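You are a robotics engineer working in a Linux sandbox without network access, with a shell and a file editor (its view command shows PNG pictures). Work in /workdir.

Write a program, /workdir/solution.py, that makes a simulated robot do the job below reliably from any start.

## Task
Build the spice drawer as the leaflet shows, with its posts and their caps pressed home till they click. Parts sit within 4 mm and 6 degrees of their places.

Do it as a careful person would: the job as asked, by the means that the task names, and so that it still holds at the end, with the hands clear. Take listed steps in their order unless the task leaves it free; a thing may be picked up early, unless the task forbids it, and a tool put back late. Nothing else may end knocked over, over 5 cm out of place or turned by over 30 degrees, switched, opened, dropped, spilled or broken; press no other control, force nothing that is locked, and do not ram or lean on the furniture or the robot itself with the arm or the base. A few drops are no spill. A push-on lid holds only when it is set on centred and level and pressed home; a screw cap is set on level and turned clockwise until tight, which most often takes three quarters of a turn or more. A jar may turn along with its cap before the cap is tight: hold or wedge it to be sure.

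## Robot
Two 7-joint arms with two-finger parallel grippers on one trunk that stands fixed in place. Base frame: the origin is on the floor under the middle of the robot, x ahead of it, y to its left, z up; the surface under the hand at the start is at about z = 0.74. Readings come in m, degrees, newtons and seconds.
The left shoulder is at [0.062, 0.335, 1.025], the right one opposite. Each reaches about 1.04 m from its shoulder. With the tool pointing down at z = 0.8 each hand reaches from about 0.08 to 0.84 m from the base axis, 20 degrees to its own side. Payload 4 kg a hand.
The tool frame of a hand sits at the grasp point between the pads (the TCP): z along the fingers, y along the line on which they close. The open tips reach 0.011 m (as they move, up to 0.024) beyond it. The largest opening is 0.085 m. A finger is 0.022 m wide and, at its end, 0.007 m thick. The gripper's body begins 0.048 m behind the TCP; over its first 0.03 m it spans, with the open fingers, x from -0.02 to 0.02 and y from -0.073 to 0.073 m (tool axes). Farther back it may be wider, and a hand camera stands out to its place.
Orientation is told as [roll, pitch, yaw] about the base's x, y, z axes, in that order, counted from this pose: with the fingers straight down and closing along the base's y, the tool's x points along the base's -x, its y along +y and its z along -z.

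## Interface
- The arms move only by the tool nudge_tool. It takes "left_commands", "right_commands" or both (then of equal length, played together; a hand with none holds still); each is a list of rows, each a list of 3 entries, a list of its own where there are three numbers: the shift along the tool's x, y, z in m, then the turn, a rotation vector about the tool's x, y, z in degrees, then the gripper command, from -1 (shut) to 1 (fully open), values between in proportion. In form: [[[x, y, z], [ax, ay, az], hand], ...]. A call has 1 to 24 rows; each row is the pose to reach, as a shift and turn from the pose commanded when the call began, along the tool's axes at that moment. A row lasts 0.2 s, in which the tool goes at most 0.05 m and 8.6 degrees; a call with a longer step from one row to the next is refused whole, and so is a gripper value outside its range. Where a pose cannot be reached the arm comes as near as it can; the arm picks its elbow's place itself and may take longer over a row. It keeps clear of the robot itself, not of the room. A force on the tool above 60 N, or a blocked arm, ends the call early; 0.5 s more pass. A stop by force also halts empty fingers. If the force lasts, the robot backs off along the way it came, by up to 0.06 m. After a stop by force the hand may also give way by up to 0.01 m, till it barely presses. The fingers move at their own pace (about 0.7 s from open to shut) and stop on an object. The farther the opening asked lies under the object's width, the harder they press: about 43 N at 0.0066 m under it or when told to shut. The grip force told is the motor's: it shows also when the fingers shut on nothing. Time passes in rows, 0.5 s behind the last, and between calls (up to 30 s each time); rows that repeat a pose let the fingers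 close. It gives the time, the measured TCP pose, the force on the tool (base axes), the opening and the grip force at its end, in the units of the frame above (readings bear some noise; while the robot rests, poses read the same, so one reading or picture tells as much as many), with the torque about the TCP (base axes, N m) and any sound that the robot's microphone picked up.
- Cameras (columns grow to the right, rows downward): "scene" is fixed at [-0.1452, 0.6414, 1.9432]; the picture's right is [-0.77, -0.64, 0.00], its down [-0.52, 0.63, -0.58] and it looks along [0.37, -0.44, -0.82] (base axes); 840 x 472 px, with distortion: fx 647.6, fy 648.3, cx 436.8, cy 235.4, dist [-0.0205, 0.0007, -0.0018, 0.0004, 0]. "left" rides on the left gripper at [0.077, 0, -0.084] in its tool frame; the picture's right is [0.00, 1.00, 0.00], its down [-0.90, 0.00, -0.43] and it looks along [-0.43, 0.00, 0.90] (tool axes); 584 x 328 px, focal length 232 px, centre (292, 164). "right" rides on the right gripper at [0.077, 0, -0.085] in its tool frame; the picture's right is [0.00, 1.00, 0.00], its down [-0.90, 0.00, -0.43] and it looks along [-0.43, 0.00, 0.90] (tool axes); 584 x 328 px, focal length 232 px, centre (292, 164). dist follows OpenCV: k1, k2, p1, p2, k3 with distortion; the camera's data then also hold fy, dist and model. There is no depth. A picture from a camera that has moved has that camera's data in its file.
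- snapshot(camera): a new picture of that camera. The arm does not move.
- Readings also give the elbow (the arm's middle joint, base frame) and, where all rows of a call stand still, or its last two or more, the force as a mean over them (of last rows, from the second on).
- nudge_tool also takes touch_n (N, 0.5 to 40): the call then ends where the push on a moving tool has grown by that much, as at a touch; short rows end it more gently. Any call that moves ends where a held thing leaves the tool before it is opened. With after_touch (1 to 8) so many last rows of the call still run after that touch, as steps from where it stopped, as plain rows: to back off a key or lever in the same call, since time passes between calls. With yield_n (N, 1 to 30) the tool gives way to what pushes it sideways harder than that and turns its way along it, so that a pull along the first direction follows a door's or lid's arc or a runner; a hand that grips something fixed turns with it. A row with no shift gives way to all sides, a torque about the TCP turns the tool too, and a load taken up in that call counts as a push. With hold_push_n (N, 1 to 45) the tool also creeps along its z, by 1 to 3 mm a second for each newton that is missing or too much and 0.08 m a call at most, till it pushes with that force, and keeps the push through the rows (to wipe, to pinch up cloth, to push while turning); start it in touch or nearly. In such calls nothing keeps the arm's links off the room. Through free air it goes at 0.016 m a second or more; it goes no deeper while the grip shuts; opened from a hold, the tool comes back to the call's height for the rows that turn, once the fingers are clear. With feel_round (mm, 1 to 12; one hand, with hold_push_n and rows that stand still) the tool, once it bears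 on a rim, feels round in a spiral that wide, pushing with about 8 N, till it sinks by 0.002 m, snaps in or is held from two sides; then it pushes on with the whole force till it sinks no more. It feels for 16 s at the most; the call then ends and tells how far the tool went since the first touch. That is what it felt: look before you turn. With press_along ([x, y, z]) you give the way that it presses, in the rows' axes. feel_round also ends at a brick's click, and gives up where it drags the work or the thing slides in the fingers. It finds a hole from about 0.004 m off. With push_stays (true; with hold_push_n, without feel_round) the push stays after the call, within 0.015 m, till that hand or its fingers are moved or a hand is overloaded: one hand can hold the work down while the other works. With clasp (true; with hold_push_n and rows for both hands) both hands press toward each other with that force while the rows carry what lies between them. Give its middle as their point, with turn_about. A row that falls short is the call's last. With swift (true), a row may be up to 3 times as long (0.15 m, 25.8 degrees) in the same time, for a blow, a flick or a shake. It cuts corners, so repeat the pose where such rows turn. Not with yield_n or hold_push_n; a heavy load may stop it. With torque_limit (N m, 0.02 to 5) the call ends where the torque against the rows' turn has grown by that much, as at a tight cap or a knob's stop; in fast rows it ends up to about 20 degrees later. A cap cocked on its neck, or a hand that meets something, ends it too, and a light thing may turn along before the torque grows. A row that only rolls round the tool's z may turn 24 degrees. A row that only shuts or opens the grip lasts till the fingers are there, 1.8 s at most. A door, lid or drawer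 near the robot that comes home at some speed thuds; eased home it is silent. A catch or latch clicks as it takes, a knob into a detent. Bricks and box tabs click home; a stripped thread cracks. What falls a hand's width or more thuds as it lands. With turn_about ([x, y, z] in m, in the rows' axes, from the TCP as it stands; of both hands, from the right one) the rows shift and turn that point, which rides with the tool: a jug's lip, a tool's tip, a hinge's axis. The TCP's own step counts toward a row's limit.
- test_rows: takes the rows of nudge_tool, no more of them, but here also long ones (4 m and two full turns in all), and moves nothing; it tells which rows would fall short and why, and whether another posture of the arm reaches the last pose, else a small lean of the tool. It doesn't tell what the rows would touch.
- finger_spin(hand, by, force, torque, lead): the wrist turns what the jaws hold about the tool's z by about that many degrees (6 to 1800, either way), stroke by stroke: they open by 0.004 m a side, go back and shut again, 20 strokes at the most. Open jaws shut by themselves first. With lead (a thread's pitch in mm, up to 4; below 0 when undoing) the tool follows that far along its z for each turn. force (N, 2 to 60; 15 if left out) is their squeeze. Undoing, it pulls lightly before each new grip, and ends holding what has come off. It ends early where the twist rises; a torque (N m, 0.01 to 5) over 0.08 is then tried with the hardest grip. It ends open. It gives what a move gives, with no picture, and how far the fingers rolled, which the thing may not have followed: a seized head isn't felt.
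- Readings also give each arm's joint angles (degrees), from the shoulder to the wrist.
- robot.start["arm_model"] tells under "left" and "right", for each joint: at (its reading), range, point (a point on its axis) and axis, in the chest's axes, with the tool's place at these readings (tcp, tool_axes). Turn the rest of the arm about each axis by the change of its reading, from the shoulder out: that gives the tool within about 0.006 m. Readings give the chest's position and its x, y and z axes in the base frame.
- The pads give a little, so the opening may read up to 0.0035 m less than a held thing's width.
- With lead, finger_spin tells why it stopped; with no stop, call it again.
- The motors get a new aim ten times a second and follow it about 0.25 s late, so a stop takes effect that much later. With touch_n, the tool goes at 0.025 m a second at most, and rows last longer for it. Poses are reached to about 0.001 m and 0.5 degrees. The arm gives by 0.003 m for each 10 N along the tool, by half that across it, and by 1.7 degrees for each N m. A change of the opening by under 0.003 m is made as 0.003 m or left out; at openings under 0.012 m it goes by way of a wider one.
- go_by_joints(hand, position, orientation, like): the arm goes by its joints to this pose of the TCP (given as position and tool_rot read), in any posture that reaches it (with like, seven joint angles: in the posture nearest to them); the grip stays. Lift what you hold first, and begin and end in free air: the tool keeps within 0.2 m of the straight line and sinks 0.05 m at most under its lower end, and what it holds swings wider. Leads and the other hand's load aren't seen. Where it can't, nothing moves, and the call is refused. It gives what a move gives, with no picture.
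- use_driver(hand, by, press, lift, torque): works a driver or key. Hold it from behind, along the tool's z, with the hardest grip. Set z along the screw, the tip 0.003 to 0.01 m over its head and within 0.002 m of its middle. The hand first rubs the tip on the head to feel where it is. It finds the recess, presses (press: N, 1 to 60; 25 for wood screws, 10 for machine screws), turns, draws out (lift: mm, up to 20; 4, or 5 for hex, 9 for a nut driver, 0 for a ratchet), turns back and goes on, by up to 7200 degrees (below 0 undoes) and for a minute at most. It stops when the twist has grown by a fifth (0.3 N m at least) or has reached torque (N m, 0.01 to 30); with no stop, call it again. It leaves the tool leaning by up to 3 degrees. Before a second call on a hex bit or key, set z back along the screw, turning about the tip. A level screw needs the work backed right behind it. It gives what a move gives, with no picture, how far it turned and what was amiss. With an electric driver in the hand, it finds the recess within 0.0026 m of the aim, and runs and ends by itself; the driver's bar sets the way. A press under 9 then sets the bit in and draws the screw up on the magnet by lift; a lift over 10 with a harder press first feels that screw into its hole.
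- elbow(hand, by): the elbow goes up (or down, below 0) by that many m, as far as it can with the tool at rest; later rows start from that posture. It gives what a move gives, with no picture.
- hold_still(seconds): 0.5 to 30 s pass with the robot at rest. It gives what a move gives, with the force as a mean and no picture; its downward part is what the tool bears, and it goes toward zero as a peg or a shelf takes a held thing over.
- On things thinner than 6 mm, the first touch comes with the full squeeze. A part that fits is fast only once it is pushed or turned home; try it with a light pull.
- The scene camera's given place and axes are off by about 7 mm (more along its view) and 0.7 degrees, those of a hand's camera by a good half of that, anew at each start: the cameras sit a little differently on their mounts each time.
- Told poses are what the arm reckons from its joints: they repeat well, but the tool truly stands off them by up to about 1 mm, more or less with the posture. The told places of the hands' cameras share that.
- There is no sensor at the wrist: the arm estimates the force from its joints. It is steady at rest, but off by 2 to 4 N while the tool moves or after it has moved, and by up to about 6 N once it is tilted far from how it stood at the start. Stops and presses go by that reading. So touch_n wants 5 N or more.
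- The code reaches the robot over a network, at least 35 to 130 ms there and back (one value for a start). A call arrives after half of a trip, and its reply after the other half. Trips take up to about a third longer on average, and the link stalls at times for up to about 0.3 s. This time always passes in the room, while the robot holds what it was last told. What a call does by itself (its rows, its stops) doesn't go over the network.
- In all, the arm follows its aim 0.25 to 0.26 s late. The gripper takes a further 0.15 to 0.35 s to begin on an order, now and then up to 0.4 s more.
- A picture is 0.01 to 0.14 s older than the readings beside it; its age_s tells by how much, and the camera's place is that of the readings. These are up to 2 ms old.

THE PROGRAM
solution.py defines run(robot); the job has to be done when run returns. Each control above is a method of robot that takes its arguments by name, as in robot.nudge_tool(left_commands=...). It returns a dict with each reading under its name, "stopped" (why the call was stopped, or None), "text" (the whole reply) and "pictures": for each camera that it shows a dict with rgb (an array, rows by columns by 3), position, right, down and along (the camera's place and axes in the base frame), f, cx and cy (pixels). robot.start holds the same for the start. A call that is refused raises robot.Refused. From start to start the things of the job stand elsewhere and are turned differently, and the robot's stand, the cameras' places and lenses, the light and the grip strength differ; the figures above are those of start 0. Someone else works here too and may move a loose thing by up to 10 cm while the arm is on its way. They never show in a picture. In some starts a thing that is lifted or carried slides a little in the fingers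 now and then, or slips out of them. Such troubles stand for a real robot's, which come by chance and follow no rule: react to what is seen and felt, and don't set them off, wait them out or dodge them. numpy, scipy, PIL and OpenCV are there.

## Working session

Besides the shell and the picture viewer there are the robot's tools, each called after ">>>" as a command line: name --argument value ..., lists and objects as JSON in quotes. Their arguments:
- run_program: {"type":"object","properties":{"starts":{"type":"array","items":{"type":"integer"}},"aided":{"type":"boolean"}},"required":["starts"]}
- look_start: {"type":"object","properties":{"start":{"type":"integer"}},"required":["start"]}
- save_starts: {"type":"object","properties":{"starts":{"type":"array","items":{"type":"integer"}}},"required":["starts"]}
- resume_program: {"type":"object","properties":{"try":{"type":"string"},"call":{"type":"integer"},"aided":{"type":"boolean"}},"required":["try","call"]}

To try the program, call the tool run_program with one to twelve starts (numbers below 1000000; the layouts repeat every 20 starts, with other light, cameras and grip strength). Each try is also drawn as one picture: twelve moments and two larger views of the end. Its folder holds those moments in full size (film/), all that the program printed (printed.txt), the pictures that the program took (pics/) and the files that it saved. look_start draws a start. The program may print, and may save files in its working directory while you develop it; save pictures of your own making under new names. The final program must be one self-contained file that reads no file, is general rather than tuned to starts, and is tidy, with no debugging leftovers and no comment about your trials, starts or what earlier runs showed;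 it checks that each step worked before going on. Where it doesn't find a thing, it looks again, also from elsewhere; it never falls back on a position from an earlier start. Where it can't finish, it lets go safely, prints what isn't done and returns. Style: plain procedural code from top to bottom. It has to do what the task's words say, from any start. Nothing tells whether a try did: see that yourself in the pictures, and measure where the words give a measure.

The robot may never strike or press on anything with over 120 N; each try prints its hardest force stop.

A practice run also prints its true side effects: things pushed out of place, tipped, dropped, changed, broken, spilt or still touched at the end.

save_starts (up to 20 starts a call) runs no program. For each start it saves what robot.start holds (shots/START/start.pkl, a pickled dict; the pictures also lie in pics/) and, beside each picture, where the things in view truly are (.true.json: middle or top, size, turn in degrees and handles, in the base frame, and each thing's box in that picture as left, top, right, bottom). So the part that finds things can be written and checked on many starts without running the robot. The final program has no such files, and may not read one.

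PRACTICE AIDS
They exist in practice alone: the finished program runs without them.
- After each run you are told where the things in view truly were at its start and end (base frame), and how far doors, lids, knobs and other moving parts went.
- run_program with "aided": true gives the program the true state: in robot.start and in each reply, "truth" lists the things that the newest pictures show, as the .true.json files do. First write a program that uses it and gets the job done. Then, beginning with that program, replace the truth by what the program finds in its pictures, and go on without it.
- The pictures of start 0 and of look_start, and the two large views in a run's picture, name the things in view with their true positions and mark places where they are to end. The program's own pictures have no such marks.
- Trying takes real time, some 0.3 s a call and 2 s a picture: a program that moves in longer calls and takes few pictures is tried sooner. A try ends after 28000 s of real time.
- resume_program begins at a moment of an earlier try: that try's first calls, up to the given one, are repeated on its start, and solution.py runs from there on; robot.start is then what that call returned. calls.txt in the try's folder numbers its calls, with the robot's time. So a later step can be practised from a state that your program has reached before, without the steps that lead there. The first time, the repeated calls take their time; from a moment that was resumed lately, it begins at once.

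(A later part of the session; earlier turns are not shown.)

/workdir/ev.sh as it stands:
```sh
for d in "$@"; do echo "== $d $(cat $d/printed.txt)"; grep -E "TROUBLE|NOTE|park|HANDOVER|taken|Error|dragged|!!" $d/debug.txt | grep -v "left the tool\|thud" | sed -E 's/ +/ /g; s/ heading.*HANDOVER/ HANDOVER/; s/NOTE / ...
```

>>> run_program --starts '[312,313,314,315,316,317,318,319,320,321,322,330]' --aided true

```text
start 312: the program ran to its end; ended at 1760 s after 1108 calls; force stops 0; side effects: none; picture: runs/036_start312/film.png
truly, at the start (base frame, m): drawer bottom middle [0.635, -0.05, 0.751], turned -90.0 degrees; drawer front middle [0.615, 0.168, 0.777], turned 0.0 degrees; drawer back middle [0.615, 0.228, 0.777], turned -180.0 degrees; drawer side middle [0.695, -0.265, 0.777], turned 0.0 degrees; long rail middle [0.622, 0.33, 0.747], turned 2.0 degrees; short rail middle [0.477, -0.021, 0.747], turned -80.0 degrees; drawer side middle [0.702, -0.309, 0.777], turned 0.0 degrees; long rail middle [0.722, 0.427, 0.747], turned 1.0 degrees; short rail middle [0.453, -0.276, 0.747], turned 101.0 degrees; short divider middle [0.695, -0.355, 0.773], turned 0.0 degrees; short divider middle [0.695, -0.4, 0.773], turned 0.0 degrees; short divider middle [0.695, -0.445, 0.773], turned 0.0 degrees; long divider middle [0.615, 0.28, 0.773], turned 0.0 degrees; corner post middle [0.555, -0.27, 0.796], turned -90.0 degrees; corner post middle [0.555, -0.33, 0.796], turned -90.0 degrees; corner post middle [0.555, -0.39, 0.796], turned -90.0 degrees
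truly, at the end (base frame, m): drawer bottom middle [0.635, -0.05, 0.751], turned -90.0 degrees; drawer front middle [0.542, -0.05, 0.792], turned -90.0 degrees; drawer back middle [0.719, -0.049, 0.792], turned 90.0 degrees; drawer side middle [0.635, -0.185, 0.792], turned 0.0 degrees; long rail middle [0.55, -0.05, 0.832], turned 90.0 degrees; short rail middle [0.636, 0.087, 0.832], turned 0.0 degrees; drawer side middle [0.636, 0.087, 0.792], turned 0.0 degrees; long rail middle [0.722, -0.049, 0.832], turned -90.0 degrees; short rail middle [0.636, -0.185, 0.832], turned -180.0 degrees; short divider middle [0.636, -0.049, 0.788], turned 0.0 degrees; short divider middle [0.636, 0.016, 0.788], turned 0.0 degrees; short divider middle [0.637, -0.114, 0.788], turned 0.0 degrees; long divider middle [0.636, -0.05, 0.788], turned 90.0 degrees; corner post middle [0.721, 0.086, 0.799], turned -90.0 degrees; corner post middle [0.549, 0.086, 0.799], turned -90.0 degrees; corner post middle [0.55, -0.186, 0.799], turned -90.0 degrees
DONE 21

start 313: the program ran to its end; ended at 1507 s after 1007 calls; force stops 0; side effects: none; picture: runs/036_start313/film.png
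truly, at the start (base frame, m): drawer bottom middle [0.581, 0.051, 0.751], turned 87.0 degrees; drawer front middle [0.515, 0.268, 0.777], turned 0.0 degrees; drawer back middle [0.515, 0.328, 0.777], turned -180.0 degrees; drawer side middle [0.601, -0.142, 0.773], turned -2.0 degrees; long rail middle [0.538, 0.443, 0.747], turned -4.0 degrees; short rail middle [0.364, 0.074, 0.747], turned -103.0 degrees; drawer side middle [0.595, -0.21, 0.777], turned 0.0 degrees; long rail middle [0.556, 0.517, 0.747], turned -8.0 degrees; short rail middle [0.346, -0.103, 0.747], turned -81.0 degrees; short divider middle [0.595, -0.255, 0.773], turned 0.0 degrees; short divider middle [0.595, -0.3, 0.773], turned 0.0 degrees; short divider middle [0.595, -0.345, 0.773], turned 0.0 degrees; long divider middle [0.515, 0.38, 0.773], turned 0.0 degrees; corner post middle [0.455, -0.17, 0.796], turned -90.0 degrees; corner post middle [0.455, -0.23, 0.796], turned -90.0 degrees; corner post middle [0.455, -0.29, 0.796], turned -90.0 degrees
truly, at the end (base frame, m): drawer bottom middle [0.581, 0.051, 0.751], turned 87.0 degrees; drawer front middle [0.488, 0.056, 0.792], turned -93.0 degrees; drawer back middle [0.665, 0.046, 0.792], turned 87.0 degrees; drawer side middle [0.589, 0.186, 0.792], turned -3.0 degrees; long rail middle [0.495, 0.057, 0.832], turned -93.0 degrees; short rail middle [0.574, -0.085, 0.832], turned 177.0 degrees; drawer side middle [0.574, -0.084, 0.792], turned -3.0 degrees; long rail middle [0.667, 0.046, 0.832], turned -93.0 degrees; short rail middle [0.589, 0.187, 0.832], turned -3.0 degrees; short divider middle [0.585, 0.116, 0.788], turned -3.0 degrees; short divider middle [0.582, 0.051, 0.788], turned -3.0 degrees; short divider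 middle [0.578, -0.014, 0.788], turned -3.0 degrees; long divider middle [0.581, 0.051, 0.788], turned 87.0 degrees; corner post middle [0.503, 0.192, 0.799], turned -93.0 degrees; corner post middle [0.675, 0.182, 0.799], turned -93.0 degrees; corner post middle [0.66, -0.089, 0.799], turned -93.0 degrees
DONE 21

start 314: the program ran to its end; ended at 1727 s after 1064 calls; force stops 0; side effects: none; picture: runs/036_start314/film.png
truly, at the start (base frame, m): drawer bottom middle [0.537, -0.003, 0.751], turned 16.0 degrees; drawer front middle [0.515, 0.218, 0.777], turned 0.0 degrees; drawer back middle [0.515, 0.278, 0.777], turned -180.0 degrees; drawer side middle [0.58, -0.188, 0.773], turned -4.0 degrees; long rail middle [0.472, 0.383, 0.747], turned 12.0 degrees; short rail middle [0.335, 0.07, 0.747], turned -91.0 degrees; drawer side middle [0.595, -0.26, 0.777], turned 0.0 degrees; long rail middle [0.618, 0.498, 0.747], turned 176.0 degrees; short rail middle [0.332, -0.185, 0.747], turned 95.0 degrees; short divider middle [0.595, -0.305, 0.773], turned 0.0 degrees; short divider middle [0.595, -0.35, 0.773], turned 0.0 degrees; short divider middle [0.595, -0.395, 0.773], turned 0.0 degrees; long divider middle [0.515, 0.33, 0.773], turned 0.0 degrees; corner post middle [0.455, -0.22, 0.796], turned -90.0 degrees; corner post middle [0.455, -0.28, 0.796], turned -90.0 degrees; corner post middle [0.455, -0.34, 0.796], turned -90.0 degrees
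truly, at the end (base frame, m): drawer bottom middle [0.537, -0.003, 0.751], turned 16.0 degrees; drawer front middle [0.511, 0.087, 0.792], turned -164.0 degrees; drawer back middle [0.561, -0.084, 0.792], turned 16.0 degrees; drawer side middle [0.668, 0.034, 0.792], turned -74.0 degrees; long rail middle [0.514, 0.08, 0.832], turned 16.0 degrees; short rail middle [0.407, -0.041, 0.832], turned -74.0 degrees; drawer side middle [0.406, -0.04, 0.792], turned -74.0 degrees; long rail middle [0.561, -0.086, 0.832], turned -164.0 degrees; short rail middle [0.668, 0.034, 0.832], turned 106.0 degrees; short divider middle [0.537, -0.004, 0.788], turned -74.0 degrees; short divider middle [0.475, -0.022, 0.788], turned -74.0 degrees; short divider middle [0.6, 0.013, 0.788], turned -74.0 degrees; long divider middle [0.537, -0.004, 0.788], turned 16.0 degrees; corner post middle [0.644, 0.117, 0.799], turned -74.0 degrees; corner post middle [0.692, -0.048, 0.799], turned -74.0 degrees; corner post middle [0.383, 0.043, 0.799], turned -74.0 degrees
DONE 21

start 315: the program ran to its end; ended at 1894 s after 1162 calls; force stops 0; side effects: none; picture: runs/036_start315/film.png
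truly, at the start (base frame, m): drawer bottom middle [0.585, 0.05, 0.751], turned -90.0 degrees; drawer front middle [0.565, 0.268, 0.777], turned 0.0 degrees; drawer back middle [0.565, 0.328, 0.777], turned -180.0 degrees; drawer side middle [0.631, -0.136, 0.773], turned 8.0 degrees; long rail middle [0.498, 0.48, 0.747], turned -23.0 degrees; short rail middle [0.393, 0.268, 0.747], turned 100.0 degrees; drawer side middle [0.645, -0.21, 0.777], turned 0.0 degrees; long rail middle [0.553, 0.611, 0.747], turned 2.0 degrees; short rail middle [0.403, 0.092, 0.747], turned 71.0 degrees; short divider middle [0.645, -0.255, 0.773], turned 0.0 degrees; short divider middle [0.645, -0.3, 0.773], turned 0.0 degrees; short divider middle [0.557, -0.389, 0.769], turned 3.0 degrees; long divider middle [0.565, 0.38, 0.773], turned 0.0 degrees; corner post middle [0.505, -0.17, 0.796], turned -90.0 degrees; corner post middle [0.505, -0.23, 0.796], turned -90.0 degrees; corner post middle [0.505, -0.29, 0.796], turned -90.0 degrees
truly, at the end (base frame, m): drawer bottom middle [0.585, 0.05, 0.751], turned -90.0 degrees; drawer front middle [0.491, 0.05, 0.792], turned -90.0 degrees; drawer back middle [0.669, 0.05, 0.792], turned 90.0 degrees; drawer side middle [0.586, 0.186, 0.792], turned 0.0 degrees; long rail middle [0.671, 0.05, 0.832], turned -90.0 degrees; short rail middle [0.585, 0.187, 0.832], turned 0.0 degrees; drawer side middle [0.585, -0.085, 0.792], turned 0.0 degrees; long rail middle [0.499, 0.05, 0.832], turned -90.0 degrees; short rail middle [0.585, -0.085, 0.832], turned 0.0 degrees; short divider middle [0.586, 0.05, 0.788], turned 0.0 degrees; short divider middle [0.586, 0.116, 0.788], turned 0.0 degrees; short divider middle [0.586, -0.015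, 0.788], turned 0.0 degrees; long divider middle [0.586, 0.05, 0.788], turned 90.0 degrees; corner post middle [0.671, -0.086, 0.799], turned -90.0 degrees; corner post middle [0.671, 0.186, 0.799], turned -90.0 degrees; corner post middle [0.499, 0.186, 0.799], turned -90.0 degrees
DONE 21

start 316: the program ran to its end; ended at 1438 s after 955 calls; force stops 0; side effects: none; picture: runs/036_start316/film.png
truly, at the start (base frame, m): drawer bottom middle [0.543, -0.095, 0.751], turned -103.0 degrees; drawer front middle [0.515, 0.118, 0.777], turned 0.0 degrees; drawer back middle [0.515, 0.178, 0.777], turned -180.0 degrees; drawer side middle [0.595, -0.315, 0.777], turned 0.0 degrees; long rail middle [0.61, 0.306, 0.747], turned 0.0 degrees; short rail middle [0.357, 0.007, 0.747], turned -78.0 degrees; drawer side middle [0.595, -0.36, 0.777], turned 0.0 degrees; long rail middle [0.603, 0.416, 0.747], turned 35.0 degrees; short rail middle [0.349, -0.203, 0.747], turned 74.0 degrees; short divider middle [0.595, -0.405, 0.773], turned 0.0 degrees; short divider middle [0.595, -0.45, 0.773], turned 0.0 degrees; short divider middle [0.654, -0.517, 0.769], turned 13.0 degrees; long divider middle [0.515, 0.23, 0.773], turned 0.0 degrees; corner post middle [0.455, -0.32, 0.796], turned -90.0 degrees; corner post middle [0.455, -0.38, 0.796], turned -90.0 degrees; corner post middle [0.455, -0.44, 0.796], turned -90.0 degrees
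truly, at the end (base frame, m): drawer bottom middle [0.543, -0.095, 0.751], turned -103.0 degrees; drawer front middle [0.451, -0.075, 0.792], turned -103.0 degrees; drawer back middle [0.625, -0.113, 0.792], turned 77.0 degrees; drawer side middle [0.512, -0.227, 0.792], turned -13.0 degrees; long rail middle [0.459, -0.077, 0.832], turned 77.0 degrees; short rail middle [0.573, 0.038, 0.832], turned -12.0 degrees; drawer side middle [0.573, 0.038, 0.792], turned -13.0 degrees; long rail middle [0.627, -0.113, 0.832], turned 77.0 degrees; short rail middle [0.513, -0.228, 0.832], turned -13.0 degrees; short divider middle [0.543, -0.095, 0.788], turned -13.0 degrees; short divider middle [0.529, -0.158, 0.788], turned -12.0 degrees; short divider middle [0.558, -0.032, 0.788], turned -12.0 degrees; long divider middle [0.543, -0.095, 0.788], turned 77.0 degrees; corner post middle [0.597, -0.247, 0.799], turned -103.0 degrees; corner post middle [0.657, 0.019, 0.799], turned -103.0 degrees; corner post middle [0.489, 0.057, 0.799], turned -103.0 degrees
DONE 21

start 317: the program ran to its end; ended at 1558 s after 1009 calls; force stops 0; side effects: none; picture: runs/036_start317/film.png
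truly, at the start (base frame, m): drawer bottom middle [0.652, 0.037, 0.751], turned 102.0 degrees; drawer front middle [0.615, 0.268, 0.777], turned 0.0 degrees; drawer back middle [0.615, 0.328, 0.777], turned -180.0 degrees; drawer side middle [0.695, -0.165, 0.777], turned 0.0 degrees; long rail middle [0.606, 0.449, 0.747], turned 3.0 degrees; short rail middle [0.49, 0.152, 0.747], turned -84.0 degrees; drawer side middle [0.695, -0.21, 0.777], turned 0.0 degrees; long rail middle [0.738, 0.527, 0.747], turned -6.0 degrees; short rail middle [0.431, -0.282, 0.747], turned 83.0 degrees; short divider middle [0.695, -0.255, 0.773], turned 0.0 degrees; short divider middle [0.695, -0.3, 0.773], turned 0.0 degrees; short divider middle [0.696, -0.391, 0.769], turned -22.0 degrees; long divider middle [0.615, 0.38, 0.773], turned 0.0 degrees; corner post middle [0.555, -0.17, 0.796], turned -90.0 degrees; corner post middle [0.555, -0.23, 0.796], turned -90.0 degrees; corner post middle [0.555, -0.29, 0.796], turned -90.0 degrees
truly, at the end (base frame, m): drawer bottom middle [0.652, 0.037, 0.751], turned 102.0 degrees; drawer front middle [0.56, 0.017, 0.792], turned -78.0 degrees; drawer back middle [0.734, 0.054, 0.792], turned 102.0 degrees; drawer side middle [0.681, -0.096, 0.792], turned 12.0 degrees; long rail middle [0.568, 0.019, 0.832], turned -78.0 degrees; short rail middle [0.624, 0.169, 0.832], turned -168.0 degrees; drawer side middle [0.623, 0.17, 0.792], turned 12.0 degrees; long rail middle [0.737, 0.055, 0.832], turned -78.0 degrees; short rail middle [0.681, -0.097, 0.832], turned 12.0 degrees; short divider middle [0.652, 0.037, 0.788], turned 12.0 degrees; short divider middle [0.638, 0.1, 0.788], turned 12.0 degrees; short divider middle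 [0.666, -0.027, 0.788], turned 12.0 degrees; long divider middle [0.652, 0.036, 0.788], turned -78.0 degrees; corner post middle [0.708, 0.188, 0.799], turned -78.0 degrees; corner post middle [0.597, -0.114, 0.799], turned -78.0 degrees; corner post middle [0.765, -0.078, 0.799], turned -168.0 degrees
DONE 21

start 318: the program ran to its end; ended at 1998 s after 1272 calls; force stops 0; side effects: none; picture: runs/036_start318/film.png
truly, at the start (base frame, m): drawer bottom middle [0.685, 0.0, 0.751], turned -90.0 degrees; drawer front middle [0.665, 0.218, 0.777], turned 0.0 degrees; drawer back middle [0.665, 0.278, 0.777], turned -180.0 degrees; drawer side middle [0.745, -0.215, 0.777], turned 0.0 degrees; long rail middle [0.599, 0.382, 0.747], turned -176.0 degrees; short rail middle [0.818, 0.066, 0.747], turned 86.0 degrees; drawer side middle [0.745, -0.26, 0.777], turned 0.0 degrees; long rail middle [0.663, 0.542, 0.747], turned 129.0 degrees; short rail middle [0.48, -0.212, 0.747], turned 85.0 degrees; short divider middle [0.745, -0.305, 0.773], turned 0.0 degrees; short divider middle [0.745, -0.35, 0.773], turned 0.0 degrees; short divider middle [0.744, -0.394, 0.773], turned 0.0 degrees; long divider middle [0.665, 0.33, 0.773], turned 0.0 degrees; corner post middle [0.605, -0.22, 0.796], turned -90.0 degrees; corner post middle [0.605, -0.28, 0.796], turned -90.0 degrees; corner post middle [0.605, -0.34, 0.796], turned -90.0 degrees
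truly, at the end (base frame, m): drawer bottom middle [0.67, -0.003, 0.751], turned -89.0 degrees; drawer front middle [0.577, -0.004, 0.792], turned -90.0 degrees; drawer back middle [0.754, -0.002, 0.792], turned 91.0 degrees; drawer side middle [0.67, 0.134, 0.792], turned 0.0 degrees; long rail middle [0.585, -0.003, 0.832], turned -89.0 degrees; short rail middle [0.669, 0.133, 0.832], turned -179.0 degrees; drawer side middle [0.672, -0.139, 0.792], turned 1.0 degrees; long rail middle [0.757, -0.001, 0.832], turned 91.0 degrees; short rail middle [0.672, -0.139, 0.832], turned 1.0 degrees; short divider middle [0.672, -0.068, 0.788], turned 1.0 degrees; short divider middle [0.671, 0.062, 0.788], turned 1.0 degrees; short divider middle [0.671, -0.003, 0.788], turned 1.0 degrees; long divider middle [0.671, -0.004, 0.788], turned -89.0 degrees; corner post middle [0.755, 0.134, 0.799], turned -90.0 degrees; corner post middle [0.758, -0.138, 0.799], turned -180.0 degrees; corner post middle [0.586, -0.14, 0.799], turned -89.0 degrees
DONE 21

start 319: the program ran to its end; ended at 1589 s after 998 calls; force stops 0; side effects: none; picture: runs/036_start319/film.png
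truly, at the start (base frame, m): drawer bottom middle [0.505, 0.039, 0.751], turned -179.0 degrees; drawer front middle [0.465, 0.218, 0.777], turned 0.0 degrees; drawer back middle [0.465, 0.278, 0.777], turned -180.0 degrees; drawer side middle [0.545, -0.215, 0.777], turned 0.0 degrees; long rail middle [0.483, 0.393, 0.747], turned -12.0 degrees; short rail middle [0.305, 0.084, 0.747], turned -88.0 degrees; drawer side middle [0.545, -0.26, 0.777], turned 0.0 degrees; long rail middle [0.569, 0.513, 0.747], turned 12.0 degrees; short rail middle [0.313, -0.094, 0.747], turned -90.0 degrees; short divider middle [0.545, -0.305, 0.773], turned 0.0 degrees; short divider middle [0.545, -0.35, 0.773], turned 0.0 degrees; short divider middle [0.604, -0.424, 0.769], turned 21.0 degrees; long divider middle [0.465, 0.33, 0.773], turned 0.0 degrees; corner post middle [0.405, -0.22, 0.796], turned -90.0 degrees; corner post middle [0.405, -0.28, 0.796], turned -90.0 degrees; corner post middle [0.405, -0.34, 0.796], turned -90.0 degrees
truly, at the end (base frame, m): drawer bottom middle [0.496, 0.039, 0.751], turned 179.0 degrees; drawer front middle [0.497, 0.133, 0.792], turned 179.0 degrees; drawer back middle [0.495, -0.045, 0.792], turned -1.0 degrees; drawer side middle [0.631, 0.036, 0.792], turned 89.0 degrees; long rail middle [0.493, -0.047, 0.832], turned -1.0 degrees; short rail middle [0.36, 0.042, 0.832], turned -91.0 degrees; drawer side middle [0.36, 0.042, 0.792], turned 89.0 degrees; long rail middle [0.497, 0.124, 0.832], turned -1.0 degrees; short rail middle [0.632, 0.035, 0.832], turned -91.0 degrees; short divider middle [0.431, 0.04, 0.788], turned 89.0 degrees; short divider middle [0.496, 0.039, 0.788], turned 89.0 degrees; short divider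 middle [0.561, 0.037, 0.788], turned 89.0 degrees; long divider middle [0.496, 0.038, 0.788], turned -1.0 degrees; corner post middle [0.634, 0.122, 0.799], turned -91.0 degrees; corner post middle [0.362, 0.128, 0.799], turned -91.0 degrees; corner post middle [0.358, -0.044, 0.799], turned -91.0 degrees
DONE 21

start 320: the program ran to its end; ended at 1928 s after 1157 calls; force stops 0; side effects: none; picture: runs/036_start320/film.png
truly, at the start (base frame, m): drawer bottom middle [0.485, 0.0, 0.751], turned -90.0 degrees; drawer front middle [0.465, 0.218, 0.777], turned 0.0 degrees; drawer back middle [0.465, 0.278, 0.777], turned -180.0 degrees; drawer side middle [0.545, -0.215, 0.777], turned 0.0 degrees; long rail middle [0.43, 0.392, 0.747], turned 0.0 degrees; short rail middle [0.323, 0.017, 0.747], turned -99.0 degrees; drawer side middle [0.545, -0.26, 0.777], turned 0.0 degrees; long rail middle [0.444, 0.482, 0.747], turned 179.0 degrees; short rail middle [0.315, -0.273, 0.747], turned 82.0 degrees; short divider middle [0.545, -0.305, 0.773], turned 0.0 degrees; short divider middle [0.545, -0.35, 0.773], turned 0.0 degrees; short divider middle [0.545, -0.395, 0.773], turned 0.0 degrees; long divider middle [0.465, 0.33, 0.773], turned 0.0 degrees; corner post middle [0.405, -0.22, 0.796], turned -90.0 degrees; corner post middle [0.405, -0.28, 0.796], turned -90.0 degrees; corner post middle [0.405, -0.34, 0.796], turned -90.0 degrees
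truly, at the end (base frame, m): drawer bottom middle [0.48, -0.008, 0.751], turned -88.0 degrees; drawer front middle [0.386, -0.013, 0.792], turned -88.0 degrees; drawer back middle [0.563, -0.005, 0.792], turned 92.0 degrees; drawer side middle [0.473, 0.128, 0.792], turned 2.0 degrees; long rail middle [0.393, -0.012, 0.832], turned -88.0 degrees; short rail middle [0.474, 0.128, 0.832], turned -178.0 degrees; long rail middle [0.565, -0.006, 0.832], turned 92.0 degrees; short rail middle [0.485, -0.143, 0.832], turned 2.0 degrees; short divider middle [0.482, -0.073, 0.788], turned 3.0 degrees; short divider middle [0.48, -0.008, 0.788], turned 3.0 degrees; short divider middle [0.477, 0.057, 0.788], turned 3.0 degrees; long divider middle [0.479, -0.008, 0.788], turned -87.0 degrees; corner post middle [0.56, 0.131, 0.799], turned -88.0 degrees; corner post middle [0.571, -0.141, 0.799], turned -88.0 degrees; corner post middle [0.388, 0.125, 0.799], turned -88.0 degrees; corner post middle [0.399, -0.147, 0.799], turned -88.0 degrees
DONE 21

start 321: the program ran to its end; ended at 1576 s after 1001 calls; force stops 0; side effects: none; picture: runs/036_start321/film.png
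truly, at the start (base frame, m): drawer bottom middle [0.553, 0.04, 0.751], turned -115.0 degrees; drawer front middle [0.474, 0.557, 0.773], turned -172.0 degrees; drawer back middle [0.515, 0.328, 0.777], turned -180.0 degrees; drawer side middle [0.595, -0.165, 0.777], turned 0.0 degrees; long rail middle [0.649, 0.434, 0.747], turned -174.0 degrees; short rail middle [0.341, 0.153, 0.747], turned -95.0 degrees; drawer side middle [0.595, -0.21, 0.777], turned 0.0 degrees; long rail middle [0.541, 0.484, 0.747], turned -3.0 degrees; short rail middle [0.372, -0.081, 0.747], turned -89.0 degrees; short divider middle [0.595, -0.255, 0.773], turned 0.0 degrees; short divider middle [0.595, -0.3, 0.773], turned 0.0 degrees; short divider middle [0.595, -0.345, 0.773], turned 0.0 degrees; long divider middle [0.515, 0.38, 0.773], turned 0.0 degrees; corner post middle [0.455, -0.17, 0.796], turned -90.0 degrees; corner post middle [0.455, -0.23, 0.796], turned -90.0 degrees; corner post middle [0.455, -0.29, 0.796], turned -90.0 degrees
truly, at the end (base frame, m): drawer bottom middle [0.553, 0.04, 0.751], turned -115.0 degrees; drawer front middle [0.469, 0.08, 0.792], turned -115.0 degrees; drawer back middle [0.629, 0.006, 0.792], turned 65.0 degrees; drawer side middle [0.497, -0.083, 0.792], turned -25.0 degrees; long rail middle [0.476, 0.076, 0.832], turned -115.0 degrees; short rail middle [0.497, -0.083, 0.832], turned -25.0 degrees; drawer side middle [0.611, 0.163, 0.792], turned -25.0 degrees; long rail middle [0.632, 0.005, 0.832], turned 65.0 degrees; short rail middle [0.61, 0.164, 0.832], turned -25.0 degrees; short divider middle [0.554, 0.041, 0.788], turned -25.0 degrees; short divider middle [0.527, -0.019, 0.788], turned -25.0 degrees; short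 divider middle [0.581, 0.099, 0.788], turned -25.0 degrees; long divider middle [0.554, 0.04, 0.788], turned 65.0 degrees; corner post middle [0.532, 0.199, 0.799], turned -115.0 degrees; corner post middle [0.688, 0.127, 0.799], turned -115.0 degrees; corner post middle [0.575, -0.12, 0.799], turned -115.0 degrees
DONE 21

start 322: the program ran to its end; ended at 1571 s after 1003 calls; force stops 0; side effects: none; picture: runs/036_start322/film.png
truly, at the start (base frame, m): drawer bottom middle [0.585, -0.046, 0.751], turned -86.0 degrees; drawer front middle [0.565, 0.168, 0.777], turned 0.0 degrees; drawer back middle [0.565, 0.228, 0.777], turned -180.0 degrees; drawer side middle [0.645, -0.265, 0.777], turned 0.0 degrees; long rail middle [0.633, 0.327, 0.747], turned -6.0 degrees; short rail middle [0.408, 0.08, 0.747], turned -92.0 degrees; drawer side middle [0.645, -0.31, 0.777], turned 0.0 degrees; long rail middle [0.619, 0.498, 0.747], turned -23.0 degrees; short rail middle [0.393, -0.188, 0.747], turned -102.0 degrees; short divider middle [0.645, -0.355, 0.773], turned 0.0 degrees; short divider middle [0.645, -0.4, 0.773], turned 0.0 degrees; short divider middle [0.645, -0.445, 0.773], turned 0.0 degrees; long divider middle [0.565, 0.28, 0.773], turned 0.0 degrees; corner post middle [0.505, -0.27, 0.796], turned -90.0 degrees; corner post middle [0.505, -0.33, 0.796], turned -90.0 degrees; corner post middle [0.505, -0.39, 0.796], turned -90.0 degrees
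truly, at the end (base frame, m): drawer bottom middle [0.585, -0.046, 0.751], turned -86.0 degrees; drawer front middle [0.492, -0.052, 0.792], turned -86.0 degrees; drawer back middle [0.669, -0.041, 0.792], turned 94.0 degrees; drawer side middle [0.577, 0.09, 0.792], turned 4.0 degrees; long rail middle [0.5, -0.052, 0.832], turned -86.0 degrees; short rail middle [0.577, 0.09, 0.832], turned -176.0 degrees; drawer side middle [0.594, -0.181, 0.792], turned 4.0 degrees; long rail middle [0.671, -0.04, 0.832], turned -86.0 degrees; short rail middle [0.594, -0.181, 0.832], turned -176.0 degrees; short divider middle [0.581, 0.019, 0.788], turned 4.0 degrees; short divider middle [0.585, -0.046, 0.788], turned 3.0 degrees; short divider middle [0.59, -0.111, 0.788], turned 3.0 degrees; long divider middle [0.585, -0.046, 0.788], turned -86.0 degrees; corner post middle [0.662, 0.095, 0.799], turned -86.0 degrees; corner post middle [0.68, -0.176, 0.799], turned -86.0 degrees; corner post middle [0.491, 0.084, 0.799], turned -86.0 degrees
DONE 21

start 330: the program ran to its end; ended at 1696 s after 1094 calls; force stops 0; side effects: none; picture: runs/036_start330/film.png
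truly, at the start (base frame, m): drawer bottom middle [0.535, 0.0, 0.751], turned -90.0 degrees; drawer front middle [0.515, 0.218, 0.777], turned 0.0 degrees; drawer back middle [0.515, 0.278, 0.777], turned -180.0 degrees; drawer side middle [0.595, -0.215, 0.777], turned 0.0 degrees; long rail middle [0.5, 0.375, 0.747], turned -2.0 degrees; short rail middle [0.335, 0.134, 0.747], turned 87.0 degrees; drawer side middle [0.595, -0.26, 0.777], turned 0.0 degrees; long rail middle [0.509, 0.529, 0.747], turned -136.0 degrees; short rail middle [0.352, -0.107, 0.747], turned 92.0 degrees; short divider middle [0.6, -0.305, 0.773], turned -1.0 degrees; short divider middle [0.595, -0.35, 0.773], turned 0.0 degrees; short divider middle [0.595, -0.395, 0.773], turned 0.0 degrees; long divider middle [0.515, 0.33, 0.773], turned 0.0 degrees; corner post middle [0.455, -0.22, 0.796], turned -90.0 degrees; corner post middle [0.455, -0.28, 0.796], turned -90.0 degrees; corner post middle [0.455, -0.34, 0.796], turned -90.0 degrees
truly, at the end (base frame, m): drawer bottom middle [0.535, 0.0, 0.751], turned -90.0 degrees; drawer front middle [0.442, 0.0, 0.792], turned -90.0 degrees; drawer back middle [0.619, 0.0, 0.792], turned 90.0 degrees; drawer side middle [0.535, 0.137, 0.792], turned 0.0 degrees; long rail middle [0.45, 0.001, 0.832], turned -90.0 degrees; short rail middle [0.535, -0.135, 0.832], turned 0.0 degrees; drawer side middle [0.535, -0.136, 0.792], turned 0.0 degrees; long rail middle [0.622, 0.001, 0.832], turned -90.0 degrees; short rail middle [0.535, 0.136, 0.832], turned -180.0 degrees; short divider middle [0.535, -0.066, 0.788], turned 0.0 degrees; short divider middle [0.535, 0.065, 0.788], turned 0.0 degrees; short divider middle [0.535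, -0.001, 0.788], turned 0.0 degrees; long divider middle [0.536, 0.0, 0.788], turned -90.0 degrees; corner post middle [0.621, 0.136, 0.799], turned -90.0 degrees; corner post middle [0.621, -0.136, 0.799], turned -90.0 degrees; corner post middle [0.449, -0.136, 0.799], turned -90.0 degrees
DONE 21
```

```bash
cd /workdir; sh ev.sh runs/036_*
```

```text
== runs/036_start312 DONE 21
 901.2 TROUBLE Trouble( the short divider has slipped out [ 0.7 -0.36 0.86]
 947.2 found short divider [ 0.7 -0.36 0.77] [ 0.01 -0.01 1. ] -0.184
== runs/036_start313 DONE 21
== runs/036_start314 DONE 21
1066.1 TROUBLE Trouble( the long divider has slipped out [0.51 0.33 0.85]
1098.0 found long divider [0.52 0.33 0.77] [-0. 0. 1.] 0.225
1134.5 TROUBLE Trouble( the long divider has slipped out [0.52 0.33 0.86]
1166.1 found long divider [0.52 0.33 0.77] [-0. 0. 1.] -0.22
== runs/036_start315 DONE 21
1049.5 TROUBLE Trouble( the long rail has slipped out [0.5 0.48 0.83]
1080.2 found long rail [0.5 0.5 0.75] [-0. 1. 0.04] 155.632
1080.2 BUILD long rail left 5.733 [0.5 0.49] to [0.67 0.05] HANDOVER
1104.9 gone 0.751 0.031
1104.9 TROUBLE Trouble( the long rail is not where it was [0.5 0.5 0.75]
1135.0 found long rail [0.58 0.49 0.75] [-0. 1. 0.03] 156.029
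1163.4 found long rail [0.58 0.49 0.75] [0. 1. 0.02] 156.045
1163.4 BUILD long rail left 5.693 [0.58 0.49] to [0.67 0.05] HANDOVER
1222.6 taken 14.0 [ 0.7 -4.2 1.6] [ 0.1 0.5 -0.3]
1408.5 TROUBLE Trouble( the short rail has slipped out [0.39 0.27 0.82]
1441.7 found short rail [0.39 0.27 0.75] [-0. -0. 1.] 102.027
1486.4 TROUBLE Trouble( the short rail has slipped out [0.39 0.27 0.88]
1518.4 found short rail [0.4 0.27 0.75] [ 0. -0.01 1. ] 99.689
== runs/036_start316 DONE 21
== runs/036_start317 DONE 21
== runs/036_start318 DONE 21
 166.9 park short rail left 7.112 [0.82 0.07] [0.49 0.12] 90.0
 436.9 TROUBLE Trouble( the drawer is not where it was [ 0.68 -0. 0.76]
 709.2 TROUBLE Trouble( the front has slipped out [0.67 0.22 0.86]
 751.7 found front [0.67 0.22 0.78] [ 0. -0. 1.] -0.039
1381.9 TROUBLE Trouble( the long rail has slipped out [0.66 0.54 0.83]
1423.9 found long rail [0.66 0.54 0.75] [-0. -0.01 1. ] 128.383
== runs/036_start319 DONE 21
 166.8 park short rail left 1.003 [0.3 0.08] [0.34 0.48] 45.0
== runs/036_start320 DONE 21
 934.6 TROUBLE Trouble( the short divider has slipped out [ 0.55 -0.4 0.85]
 969.2 found short divider [ 0.55 -0.4 0.77] [0. 0.01 1. ] -0.32
1447.7 TROUBLE Trouble( the drawer is not where it was [ 0.48 -0. 0.76]
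1456.5 TROUBLE Trouble( the cap has slipped out [ 0.55 -0.08 0.95]
1582.3 found cap [0.56 0.1 0.85] [ 0.02 -0.01 1. ] -0.17
1632.8 found cap [0.56 0.1 0.85] [ 0.02 -0. 1. ] -0.026
1712.7 gone 0.262 0.228
1712.7 found cap [0.56 0.13 0.85] [-0. -0.01 1. ] 2.089
 !! 1035 1755.7 None ['heard: pop']
== runs/036_start321 DONE 21
== runs/036_start322 DONE 21
1244.7 gone 0.626 0.0
1244.7 TROUBLE Trouble( the cap is not where it was [ 0.39 -0.49 0.75]
1267.9 found cap [ 0.43 -0.56 0.75] [ 0.03 -0.01 1. ] -6.036
== runs/036_start330 DONE 21
 521.4 TROUBLE Trouble( the front has slipped out [0.52 0.22 0.86]
 554.9 found front [0.52 0.22 0.78] [ 0. -0. 1.] -0.044
1208.3 TROUBLE Trouble( the short rail has slipped out [0.34 0.13 0.83]
1241.2 found short rail [0.34 0.13 0.75] [0. 0.01 1. ] 84.739
```

```bash
cd /workdir; awk '$1+0>1380 && $1+0<1930 || /!!/' runs/036_start320/debug.txt | grep -v "sunk\|line$" | cut -c1-170 | head -150
```

```text
   !! 557 934.6 stopped in row 5 (right hand): the held thing left the tool; the commanded pose is now the measured one []
1380.2   press [ 0.2  0.2 -1.7] [-2.4  1.4  0.7] False
1380.9   press [ 0.3  0.3 -1.9] [-3.1  1.1  3.6] False
1381.8   press [ 0.6  0.4 -2.1] [-2.9  1.3  7.7] False
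1382.6   press [ 0.6  0.2 -2.2] [-3.9  0.8 11. ] False
1383.3   press [ 0.4  0.3 -3. ] [-2.5 -0.1 14. ] True
1386.3   drawer right 0.691 485 [-0.32  0.07  0.  ] [ 0.    0.   -0.03]
1386.3   drawer left 0.768 852 [0.58 0.87 0.36] [-0.1  -0.04  0.06]
1386.3   placed cap 0.892 102 [-0.23 -0.06  0.09] [-0.   -0.   -0.04]
1393.7 BUILD cap right 0.585 [ 0.4  -0.53] to [0.57 0.14] heading 121.545 tilt 5.0 [ 0.   -1.56 26.31] 0.047 
1407.1   confirm cap 0.807 57 30.76 [ 0.12 -0.38 -0.  ]
1409.1   confirm cap 0.882 102 60.36 [ 0.06  0.02 -0.  ]
1414.3   confirm cap 0.918 147 90.96 [ 0.05  0.03 -0.  ]
1419.7   gripped 30.8 [ 0.43 -0.32 -0.15] [ 0.21  0.2  -0.09] [-1.2  0.4  1.9]
1430.9   watch 1.941 [0.39 0.31 0.95]
1435.5   drawer right 0.737 665 [ 0.54 -1.    0.  ] [-0.    0.    0.02]
1435.5   drawer left 0.737 594 [-0.29  1.61  0.36] [-0.05 -0.01  0.1 ]
1435.5   hold 0.812 32 [-0.79 -0.04  0.55] [ 0.   -0.03 -0.  ]
1435.5   hold 0.818 77 [-0.02  0.15  0.19] [-0.01  0.05 -0.01]
1437.1   drawer right 0.752 614 [-0.06  0.34  0.  ] [-0.    0.    0.02]
1437.1   drawer left 0.75 547 [-0.33  1.29  0.47] [-0.05 -0.02  0.06]
1437.1   hold 0.812 32 [ 0.13 -0.01  0.36] [-0.01 -0.02  0.01]
1437.1   hold 0.74 77 [ 0.16 -0.18 -0.14] [-0.    0.03  0.01]
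1443.6   drawer right 0.333 586 [ 0.15 -0.3   0.  ] [ 0.    0.   -0.12]
1443.6   drawer left 0.383 494 [ 3.28 -0.73  0.3 ] [-0.01 -0.04  0.55]
1443.6   hold 0.844 32 [-0.01 -0.03  0.56] [-0.    0.06  0.  ]
1443.6   hold 0.705 78 [-0.34  0.22 -0.2 ] [ 0.   -0.03 -0.01]
1444.9   drawer right 0.323 604 [ 0.16 -0.39  0.  ] [-0.    0.   -0.23]
1444.9   drawer left 0.364 478 [ 3.4  -2.53  0.47] [ 0.04 -0.03  0.35]
1444.9   hold 0.812 32 [2.15 0.02 1.18] [0.  0.1 0. ]
1444.9   hold 0.58 81 [-0.43 -0.1   0.32] [0.01 0.09 0.01]
1446.3   drawer right 0.326 589 [ 1.17 -1.22  0.  ] [ 0.   -0.   -0.57]
1446.3   drawer left 0.378 481 [ 3.55 -2.39  0.44] [ 0.01 -0.03  0.89]
1446.3   hold 0.703 37 [-0.09 -0.03  0.44] [-0.01  0.01  0.01]
1446.3   hold 0.639 83 [-0.38  0.02  0.1 ] [-0.02  0.05  0.02]
1447.7   drawer right 0.303 595 [ 1.22 -0.5  -0.  ] [ 0.  -0.  -0.3]
1447.7 TROUBLE Trouble( the drawer is not where it was [ 0.48 -0.    0.76]
   !! 909 1456.5 stopped (right hand): the held thing left the tool; the commanded pose is now the measured one ['heard: thud']
1456.5 TROUBLE Trouble( the cap has slipped out [ 0.55 -0.08  0.95]
1493.1   drawer right 0.217 7170 [-5.75  3.92  0.  ] [-0.    0.    1.12]
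1493.1   drawer right 0.656 7867 [ -5.82 -37.88   0.01] [-0.   -0.    0.89]
1493.1   candidate cap 0.08 0.565 [ 0.74 -0.01  0.77] [0.57 0.12 0.82]
1493.1   candidate cap 0.085 0.506 [ 0.74 -0.01  0.77] [-0.82  0.03 -0.57]
1493.1   candidate cap 0.072 0.529 [0.73 0.05 0.77] [ 0.7  -0.09  0.71]
1493.1   candidate cap 0.056 0.487 [0.75 0.06 0.8 ] [-0.81 -0.03 -0.59]
1493.1   placed back 0.594 631 [-0.17 -0.01  0.  ] [-0.    0.    0.03]
1493.1   placed long divider 0.737 783 [-0.52  0.07  0.  ] [0.   0.   0.28]
1493.1   placed side 0.852 54 [ 0.47 -0.67  0.  ] [-0.   -0.   -0.21]
1493.1   placed short divider 0.767 529 [0.24 0.02 0.  ] [ 0.   -0.   -0.11]
1493.1   placed short divider 0.739 556 [0.46 0.09 0.  ] [ 0.   -0.    0.04]
1493.1   placed long rail 0.768 495 [-1.33 -0.33  0.  ] [-0.   -0.   -0.08]
1493.1   placed short rail 0.746 295 [-0.3   0.38  0.  ] [-0.   0.  -0.2]
1493.1   placed short divider 0.775 561 [0.59 0.11 0.  ] [0.   0.   0.05]
1542.2   drawer right 0.693 7486 [ 0.1  -0.01  0.01] [ 0.   -0.   -0.01]
1542.2   candidate cap 0.074 0.51 [0.73 0.05 0.77] [ 0.03 -0.65 -0.76]
1542.2   candidate cap 0.085 0.519 [ 0.74 -0.01  0.77] [-0.81  0.05 -0.58]
1542.2   candidate cap 0.072 0.48 [ 0.76 -0.01  0.8 ] [-0.69  0.04 -0.73]
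1542.2   candidate cap 0.059 0.513 [0.73 0.05 0.77] [-0.01 -0.54 -0.84]
1542.2   placed back 0.591 621 [-0.12  0.06  0.  ] [-0.    0.    0.03]
1542.2   placed long divider 0.732 800 [-0.56  0.02  0.  ] [0.   0.   0.31]
1542.2   placed side 0.82 50 [ 0.47 -0.66  0.  ] [ 0.   -0.   -0.11]
1542.2   placed short divider 0.764 535 [ 0.22 -0.01  0.  ] [-0.   -0.   -0.12]
1542.2   placed short divider 0.8 545 [0.1  0.09 0.  ] [ 0.   -0.   -0.04]
1542.2   placed long rail 0.786 477 [-1.22 -0.33  0.  ] [-0.   -0.   -0.07]
1542.2   placed short rail 0.739 261 [-0.19  0.43  0.  ] [ 0.    0.   -0.26]
1542.2   placed short divider 0.811 560 [-0.13  0.12  0.  ] [0.   0.   0.07]
1582.3   drawer right 0.574 7939 [ 0.09 -0.1   0.01] [ 0.   -0.    0.01]
1582.3   candidate cap 0.47 0.858 [0.56 0.1  0.85] [ 0.02 -0.01  1.  ]
1582.3   candidate cap 0.086 0.531 [0.73 0.05 0.77] [ 0.04 -0.71 -0.7 ]
1582.3   candidate cap 0.086 0.543 [0.73 0.05 0.77] [ 0.04 -0.81 -0.58]
1582.3   candidate cap 0.07 0.554 [ 0.74 -0.01  0.77] [-0.81  0.08 -0.58]
1582.3 NOTE found cap [0.56 0.1  0.85] [ 0.02 -0.01  1.  ] -0.17
1582.3   placed front 0.486 640 [0.66 0.12 0.  ] [0.   0.   0.07]
1582.3   placed back 0.563 735 [ 0.03 -0.08  0.  ] [-0.  -0.   0.1]
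1582.3   placed long divider 0.734 748 [-0.65 -0.1   0.  ] [0.   0.   0.27]
1582.3   placed side 0.961 76 [0.29 0.77 0.  ] [0.   0.   0.01]
1582.3   placed short divider 0.801 443 [-0.04 -0.01  0.  ] [-0.   -0.    0.01]
1582.3   placed short divider 0.762 529 [-0.41  0.19  0.  ] [-0.   -0.   -0.08]
1582.3   placed long rail 0.758 356 [0.88 0.06 0.  ] [0.   0.   0.04]
1582.3   placed long rail 0.842 404 [-0.9  -0.01  0.  ] [-0.   -0.   -0.04]
1582.3   placed short rail 0.823 434 [ 0.63 -0.02  0.  ] [-0.    0.   -0.01]
1582.3   placed short divider 0.797 543 [-0.86  0.13  0.  ] [0.   0.   0.05]
1582.3   confirm cap 0.858 394 214.92 [-0.  0. -0.]
1632.8   drawer left 0.608 7111 [-0.19  0.71  0.  ] [-0.    0.   -0.02]
1632.8   candidate cap 0.414 0.861 [0.56 0.1  0.85] [ 0.02 -0.    1.  ]
1632.8   candidate cap 0.092 0.546 [0.75 0.06 0.8 ] [-0.82  0.04 -0.57]
1632.8   candidate cap 0.182 0.559 [0.57 0.1  0.84] [ 0.99 -0.   -0.1 ]
1632.8   candidate cap 0.063 0.509 [ 0.76 -0.01  0.8 ] [0.82 0.03 0.58]
1632.8 NOTE found cap [0.56 0.1  0.85] [ 0.02 -0.    1.  ] -0.026
1632.8   placed back 0.708 370 [-0.07 -0.41  0.  ] [ 0.   -0.   -0.14]
1632.8   placed long divider 0.713 460 [-0.93 -0.32  0.  ] [0.  0.  0.3]
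1632.8   placed side 0.841 88 [ 1.26 -0.15  0.  ] [-0.   0.  -0.2]
1632.8   placed short divider 0.883 489 [-0.14  0.09  0.  ] [-0.   -0.    0.14]
1632.8   placed long rail 0.962 235 [-0.78  0.03  0.  ] [-0.   -0.    0.02]
1632.8   placed short rail 0.89 417 [ 0.27  0.2  -0.  ] [-0.    0.   -0.02]
1632.8   placed short divider 0.867 526 [-0.55  0.27  0.  ] [-0.  -0.   0.1]
1632.8   confirm cap 0.861 346 190.28 [-0. -0. -0.]
1673.8   drawer right 0.742 573 [ 0.06 -1.32  0.  ] [ 0.   0.  -0.1]
1679.3   pull [0.  0.1 0. ] [-0.3   0.1  -0.09] [-4.8 -7.1  3.9] [-0.25 -0.63 -0.21]
1680.7   pull [2.4 6.8 0.2] [-0.3  0.   0.4] [-1.4 -8.   3. ] [-0.08 -0.45  0.11]
1682.1   pull [ 3.  12.1  0.1] [-0.3 -0.   0.6] [ -1.4 -11.1   3. ] [-0.07 -0.41  0.19]
1683.5   pull [ 4.6 19.4  0.1] [-0.4 -0.   0.8] [ -3.8 -12.8   2.8] [ 0.26 -0.54  0.34]
1684.9   pull [ 5.  25.2  0.1] [-0.4   0.2   0.92] [ -2.4 -13.2   2.9] [ 0.21 -0.19  0.37]
1686.3   pull [ 6.  34.2  0.3] [-0.5   0.2   1.12] [ -1.8 -10.6   2.1] [0.28 0.   0.28]
1712.7   drawer right 0.629 8477 [-1.17 -0.85  0.01] [0.   0.   0.67]
1712.7   placed front 0.518 763 [ 0.73 -0.62  0.  ] [-0.    0.    0.04]
1712.7   placed back 0.669 740 [ 0.32 -0.2   0.  ] [-0.    0.    0.18]
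1712.7   placed long divider 0.815 757 [-0.49 -0.44  0.  ] [0.   0.   0.44]
1712.7   placed side 0.823 96 [ 0.47 -0.14  0.  ] [ 0.   -0.   -0.08]
1712.7   placed side 0.748 119 [5.35 0.93 0.  ] [0.  0.  0.2]
1712.7   placed short divider 0.806 576 [-0.13  0.07  0.  ] [-0.   -0.    0.14]
1712.7   placed short divider 0.8 591 [-0.5   0.08  0.  ] [ 0.   -0.    0.12]
1712.7   placed long rail 0.815 476 [ 1.14 -0.09  0.  ] [0.   0.   0.03]
1712.7   placed long rail 0.799 378 [-1.3   0.23  0.  ] [ 0.   -0.    0.11]
1712.7   placed short rail 0.835 254 [-0.01  0.53  0.  ] [-0.   -0.    0.01]
1712.7   placed short rail 0.691 501 [0.02 0.03 0.  ] [-0.   0.   0.1]
1712.7   placed short divider 0.804 612 [-0.97 -0.06  0.  ] [ 0.   -0.    0.09]
1712.7   confirm cap 0.262 382 -19.24 [0.41 1.86 0.  ]
1712.7 NOTE gone 0.262 0.228
1712.7   candidate cap 0.346 0.891 [0.56 0.13 0.85] [-0.   -0.01  1.  ]
1712.7   candidate cap 0.063 0.557 [ 0.74 -0.01  0.77] [ 0.06  0.8  -0.6 ]
1712.7   candidate cap 0.067 0.538 [0.73 0.05 0.77] [-0.78 -0.07 -0.62]
1712.7   candidate cap 0.051 0.626 [0.76 0.01 0.8 ] [ 0.75 -0.05  0.66]
1712.7 NOTE found cap [0.56 0.13 0.85] [-0.   -0.01  1.  ] 2.089
1712.7 BUILD cap left 0.79 [0.56 0.13] to [0.56 0.13] heading -177.91 tilt 5.02 [ 1.56 -0.   26.31] 0.047 
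1746.7   confirm cap 0.93 57 37.76 [ 0.24  1.31 -0.  ]
1748.0   confirm cap 0.863 102 58.36 [0.02 0.1  0.  ]
1749.2   confirm cap 0.884 147 85.96 [-0.03 -0.03 -0.  ]
1754.6   gripped 31.2 [0.11 0.08 0.08] [ 0.03 -0.02 -0.02] [ 0.8 -0.6  1.5]
   !! 1035 1755.7 None ['heard: pop']
1756.5   watch 1.762 [ 0.39 -0.04  0.95]
1763.7   drawer left 0.733 535 [-0.77  0.95  0.  ] [-0.    0.    0.28]
1763.7   drawer right 0.733 1335 [ 0.65 -0.8  -0.06] [-0.06 -0.08 -0.1 ]
1763.7   hold 0.737 38 [-1.08 -0.21  1.13] [ 0.   -0.04 -0.  ]
1763.7   hold 0.831 83 [ 0.26 -0.    0.02] [-0.01 -0.07 -0.01]
1765.5   drawer left 0.731 483 [-0.45 -0.02  0.  ] [-0.    0.    0.08]
1765.5   drawer right 0.745 1282 [ 1.11 -0.79  0.07] [-0.05 -0.08 -0.19]
1765.5   hold 0.763 38 [-0.07  0.    0.28] [-0.02 -0.03  0.01]
1765.5   hold 0.807 83 [ 0.48 -0.2  -0.27] [-0.   -0.03  0.01]
1769.2   press [ 0.1 -0.3 -2.2] [3.  0.  1.2] False
1770.0   press [ 0.1 -0.2 -3.2] [ 1.7 -0.6  3.1] False
1770.8   press [ 0.1 -0.1 -3.3] [ 1.3 -1.   8.1] False
1771.5   press [ 0.2 -0.1 -3.4] [ 0.7 -0.9 11.5] False
1772.3   press [ 0.2 -0.2 -4.5] [ 0.9  0.8 14.6] True
1775.3   drawer left 0.722 511 [0.15 0.05 0.  ] [-0.    0.   -0.05]
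1775.3   drawer right 0.768 1253 [ 0.95 -0.82  0.08] [-0.04 -0.09 -0.13]
1775.3   placed cap 0.853 102 [ 0.74  0.34 -0.25] [-0.   -0.    0.47]
1782.7 BUILD cap right 0.682 [ 0.29 -0.48] to [ 0.4  -0.15] heading 130.124 tilt 15.0 [-0.   -4.84 27.49] 0.047 
1794.4   confirm cap 0.842 57 32.76 [ 0.02 -0.29 -0.  ]
1796.2   confirm cap 0.826 92 49.56 [-0.06 -0.12  0.  ]
```

```bash
cd /workdir; awk '$1+0>380 && $1+0<500' runs/036_start318/debug.txt | cut -c1-170 | head -60; cat show.py
```

```text
 394.7   confirm post 0.65 257 87.76 [ 0.48  0.14 -0.  ]
 396.9   confirm post 0.629 412 130.16 [ 0.01 -0.05 -0.  ]
 401.1   confirm post 0.664 619 215.92 [-0.08  0.26  0.  ]
 407.4   gripped 24.1 [0.13 0.17 0.21] [-0.05 -0.2   0.11] [0.9 0.1 2.3]
 413.6   watch 2.0 [ 0.7 -0.1  0.9]
 422.6   drawer left 0.767 331 [ 1.64 -0.96  0.  ] [-0.    0.   -0.24]
 422.6   drawer right 0.877 252 [-2.    1.19 -0.08] [-0.06  0.04  0.23]
 422.6   hold 0.867 105 [0.78 0.05 0.44] [-0.02 -0.5  -0.04]
 422.6   hold 0.642 338 [-1.27 -0.71  0.11] [-0.14  1.08 -0.07]
 427.9   drawer left 0.71 69 [-0.08  0.41  0.  ] [-0.    0.    0.03]
 427.9   drawer right 0.907 247 [-1.89  0.75 -0.04] [-0.05  0.03  0.2 ]
 427.9   hold 0.831 148 [ 0.56  0.   -0.33] [-0.01 -0.13 -0.02]
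 427.9   hold 0.701 394 [-0.21 -0.2  -0.09] [-0.01  0.07 -0.02]
 429.2   line
 430.6   sunk -1.144 [ 3.4  0.3 -0.6] [ 0.01  0.57 -0.03]
 431.4   press [ 0.7 -0.1 -1. ] [ 2.6  0.3 -0.2] False
 432.2   press [ 0.7 -0.1 -3.3] [2.  0.  0.9] False
 433.0   press [-2.1 -5.2 -5.2] [ 0.3 -2.9 -0.4] True
 436.9   drawer left 0.182 499 [-0.49  3.06  0.  ] [-0.    0.   -0.74]
 436.9 TROUBLE Trouble( the drawer is not where it was [ 0.68 -0.    0.76]
 480.9   drawer right 0.209 3162 [-6.04 -1.52  0.  ] [ 0.   -0.   -1.95]
 480.9   drawer right 0.743 3508 [-28.72   5.19   0.  ] [-0.   -0.   -5.39]
 480.9   confirm cap 0.919 272 165.96 [-0.    0.16  0.  ]
 494.4   drawer right 0.637 614 [-0.48 -0.17 -0.  ] [-0.    0.    0.07]
# show.py RUN time [time..]: views near these times with known parts drawn
from lg import *
D=load(sys.argv[1]); ims=[]
for t in sys.argv[2:]:
    i=int(t[1:]) if t[0]=='#' else at(D,float(t)); v=view_of(D,i)
    im=draw(v,[(p.shape,p.place) for p in world.parts if not p.built],2,blockers_but())
    im=cv2.resize(im,None,fx=.75,fy=.75,interpolation=cv2.INTER_AREA); cv2.putText(im,'#%d %.1f %s'%(i,v.e['read']['time'],v.hand),(3,14),0,0.5,(0,255,255),1); ims.append(im)
ims+=[ims[0]*0]*(len(ims)%2)
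cv2.imwrite('o.png',np.vstack([np.hstack(ims[i:i+2]) for i in range(0,len(ims),2)]))
```

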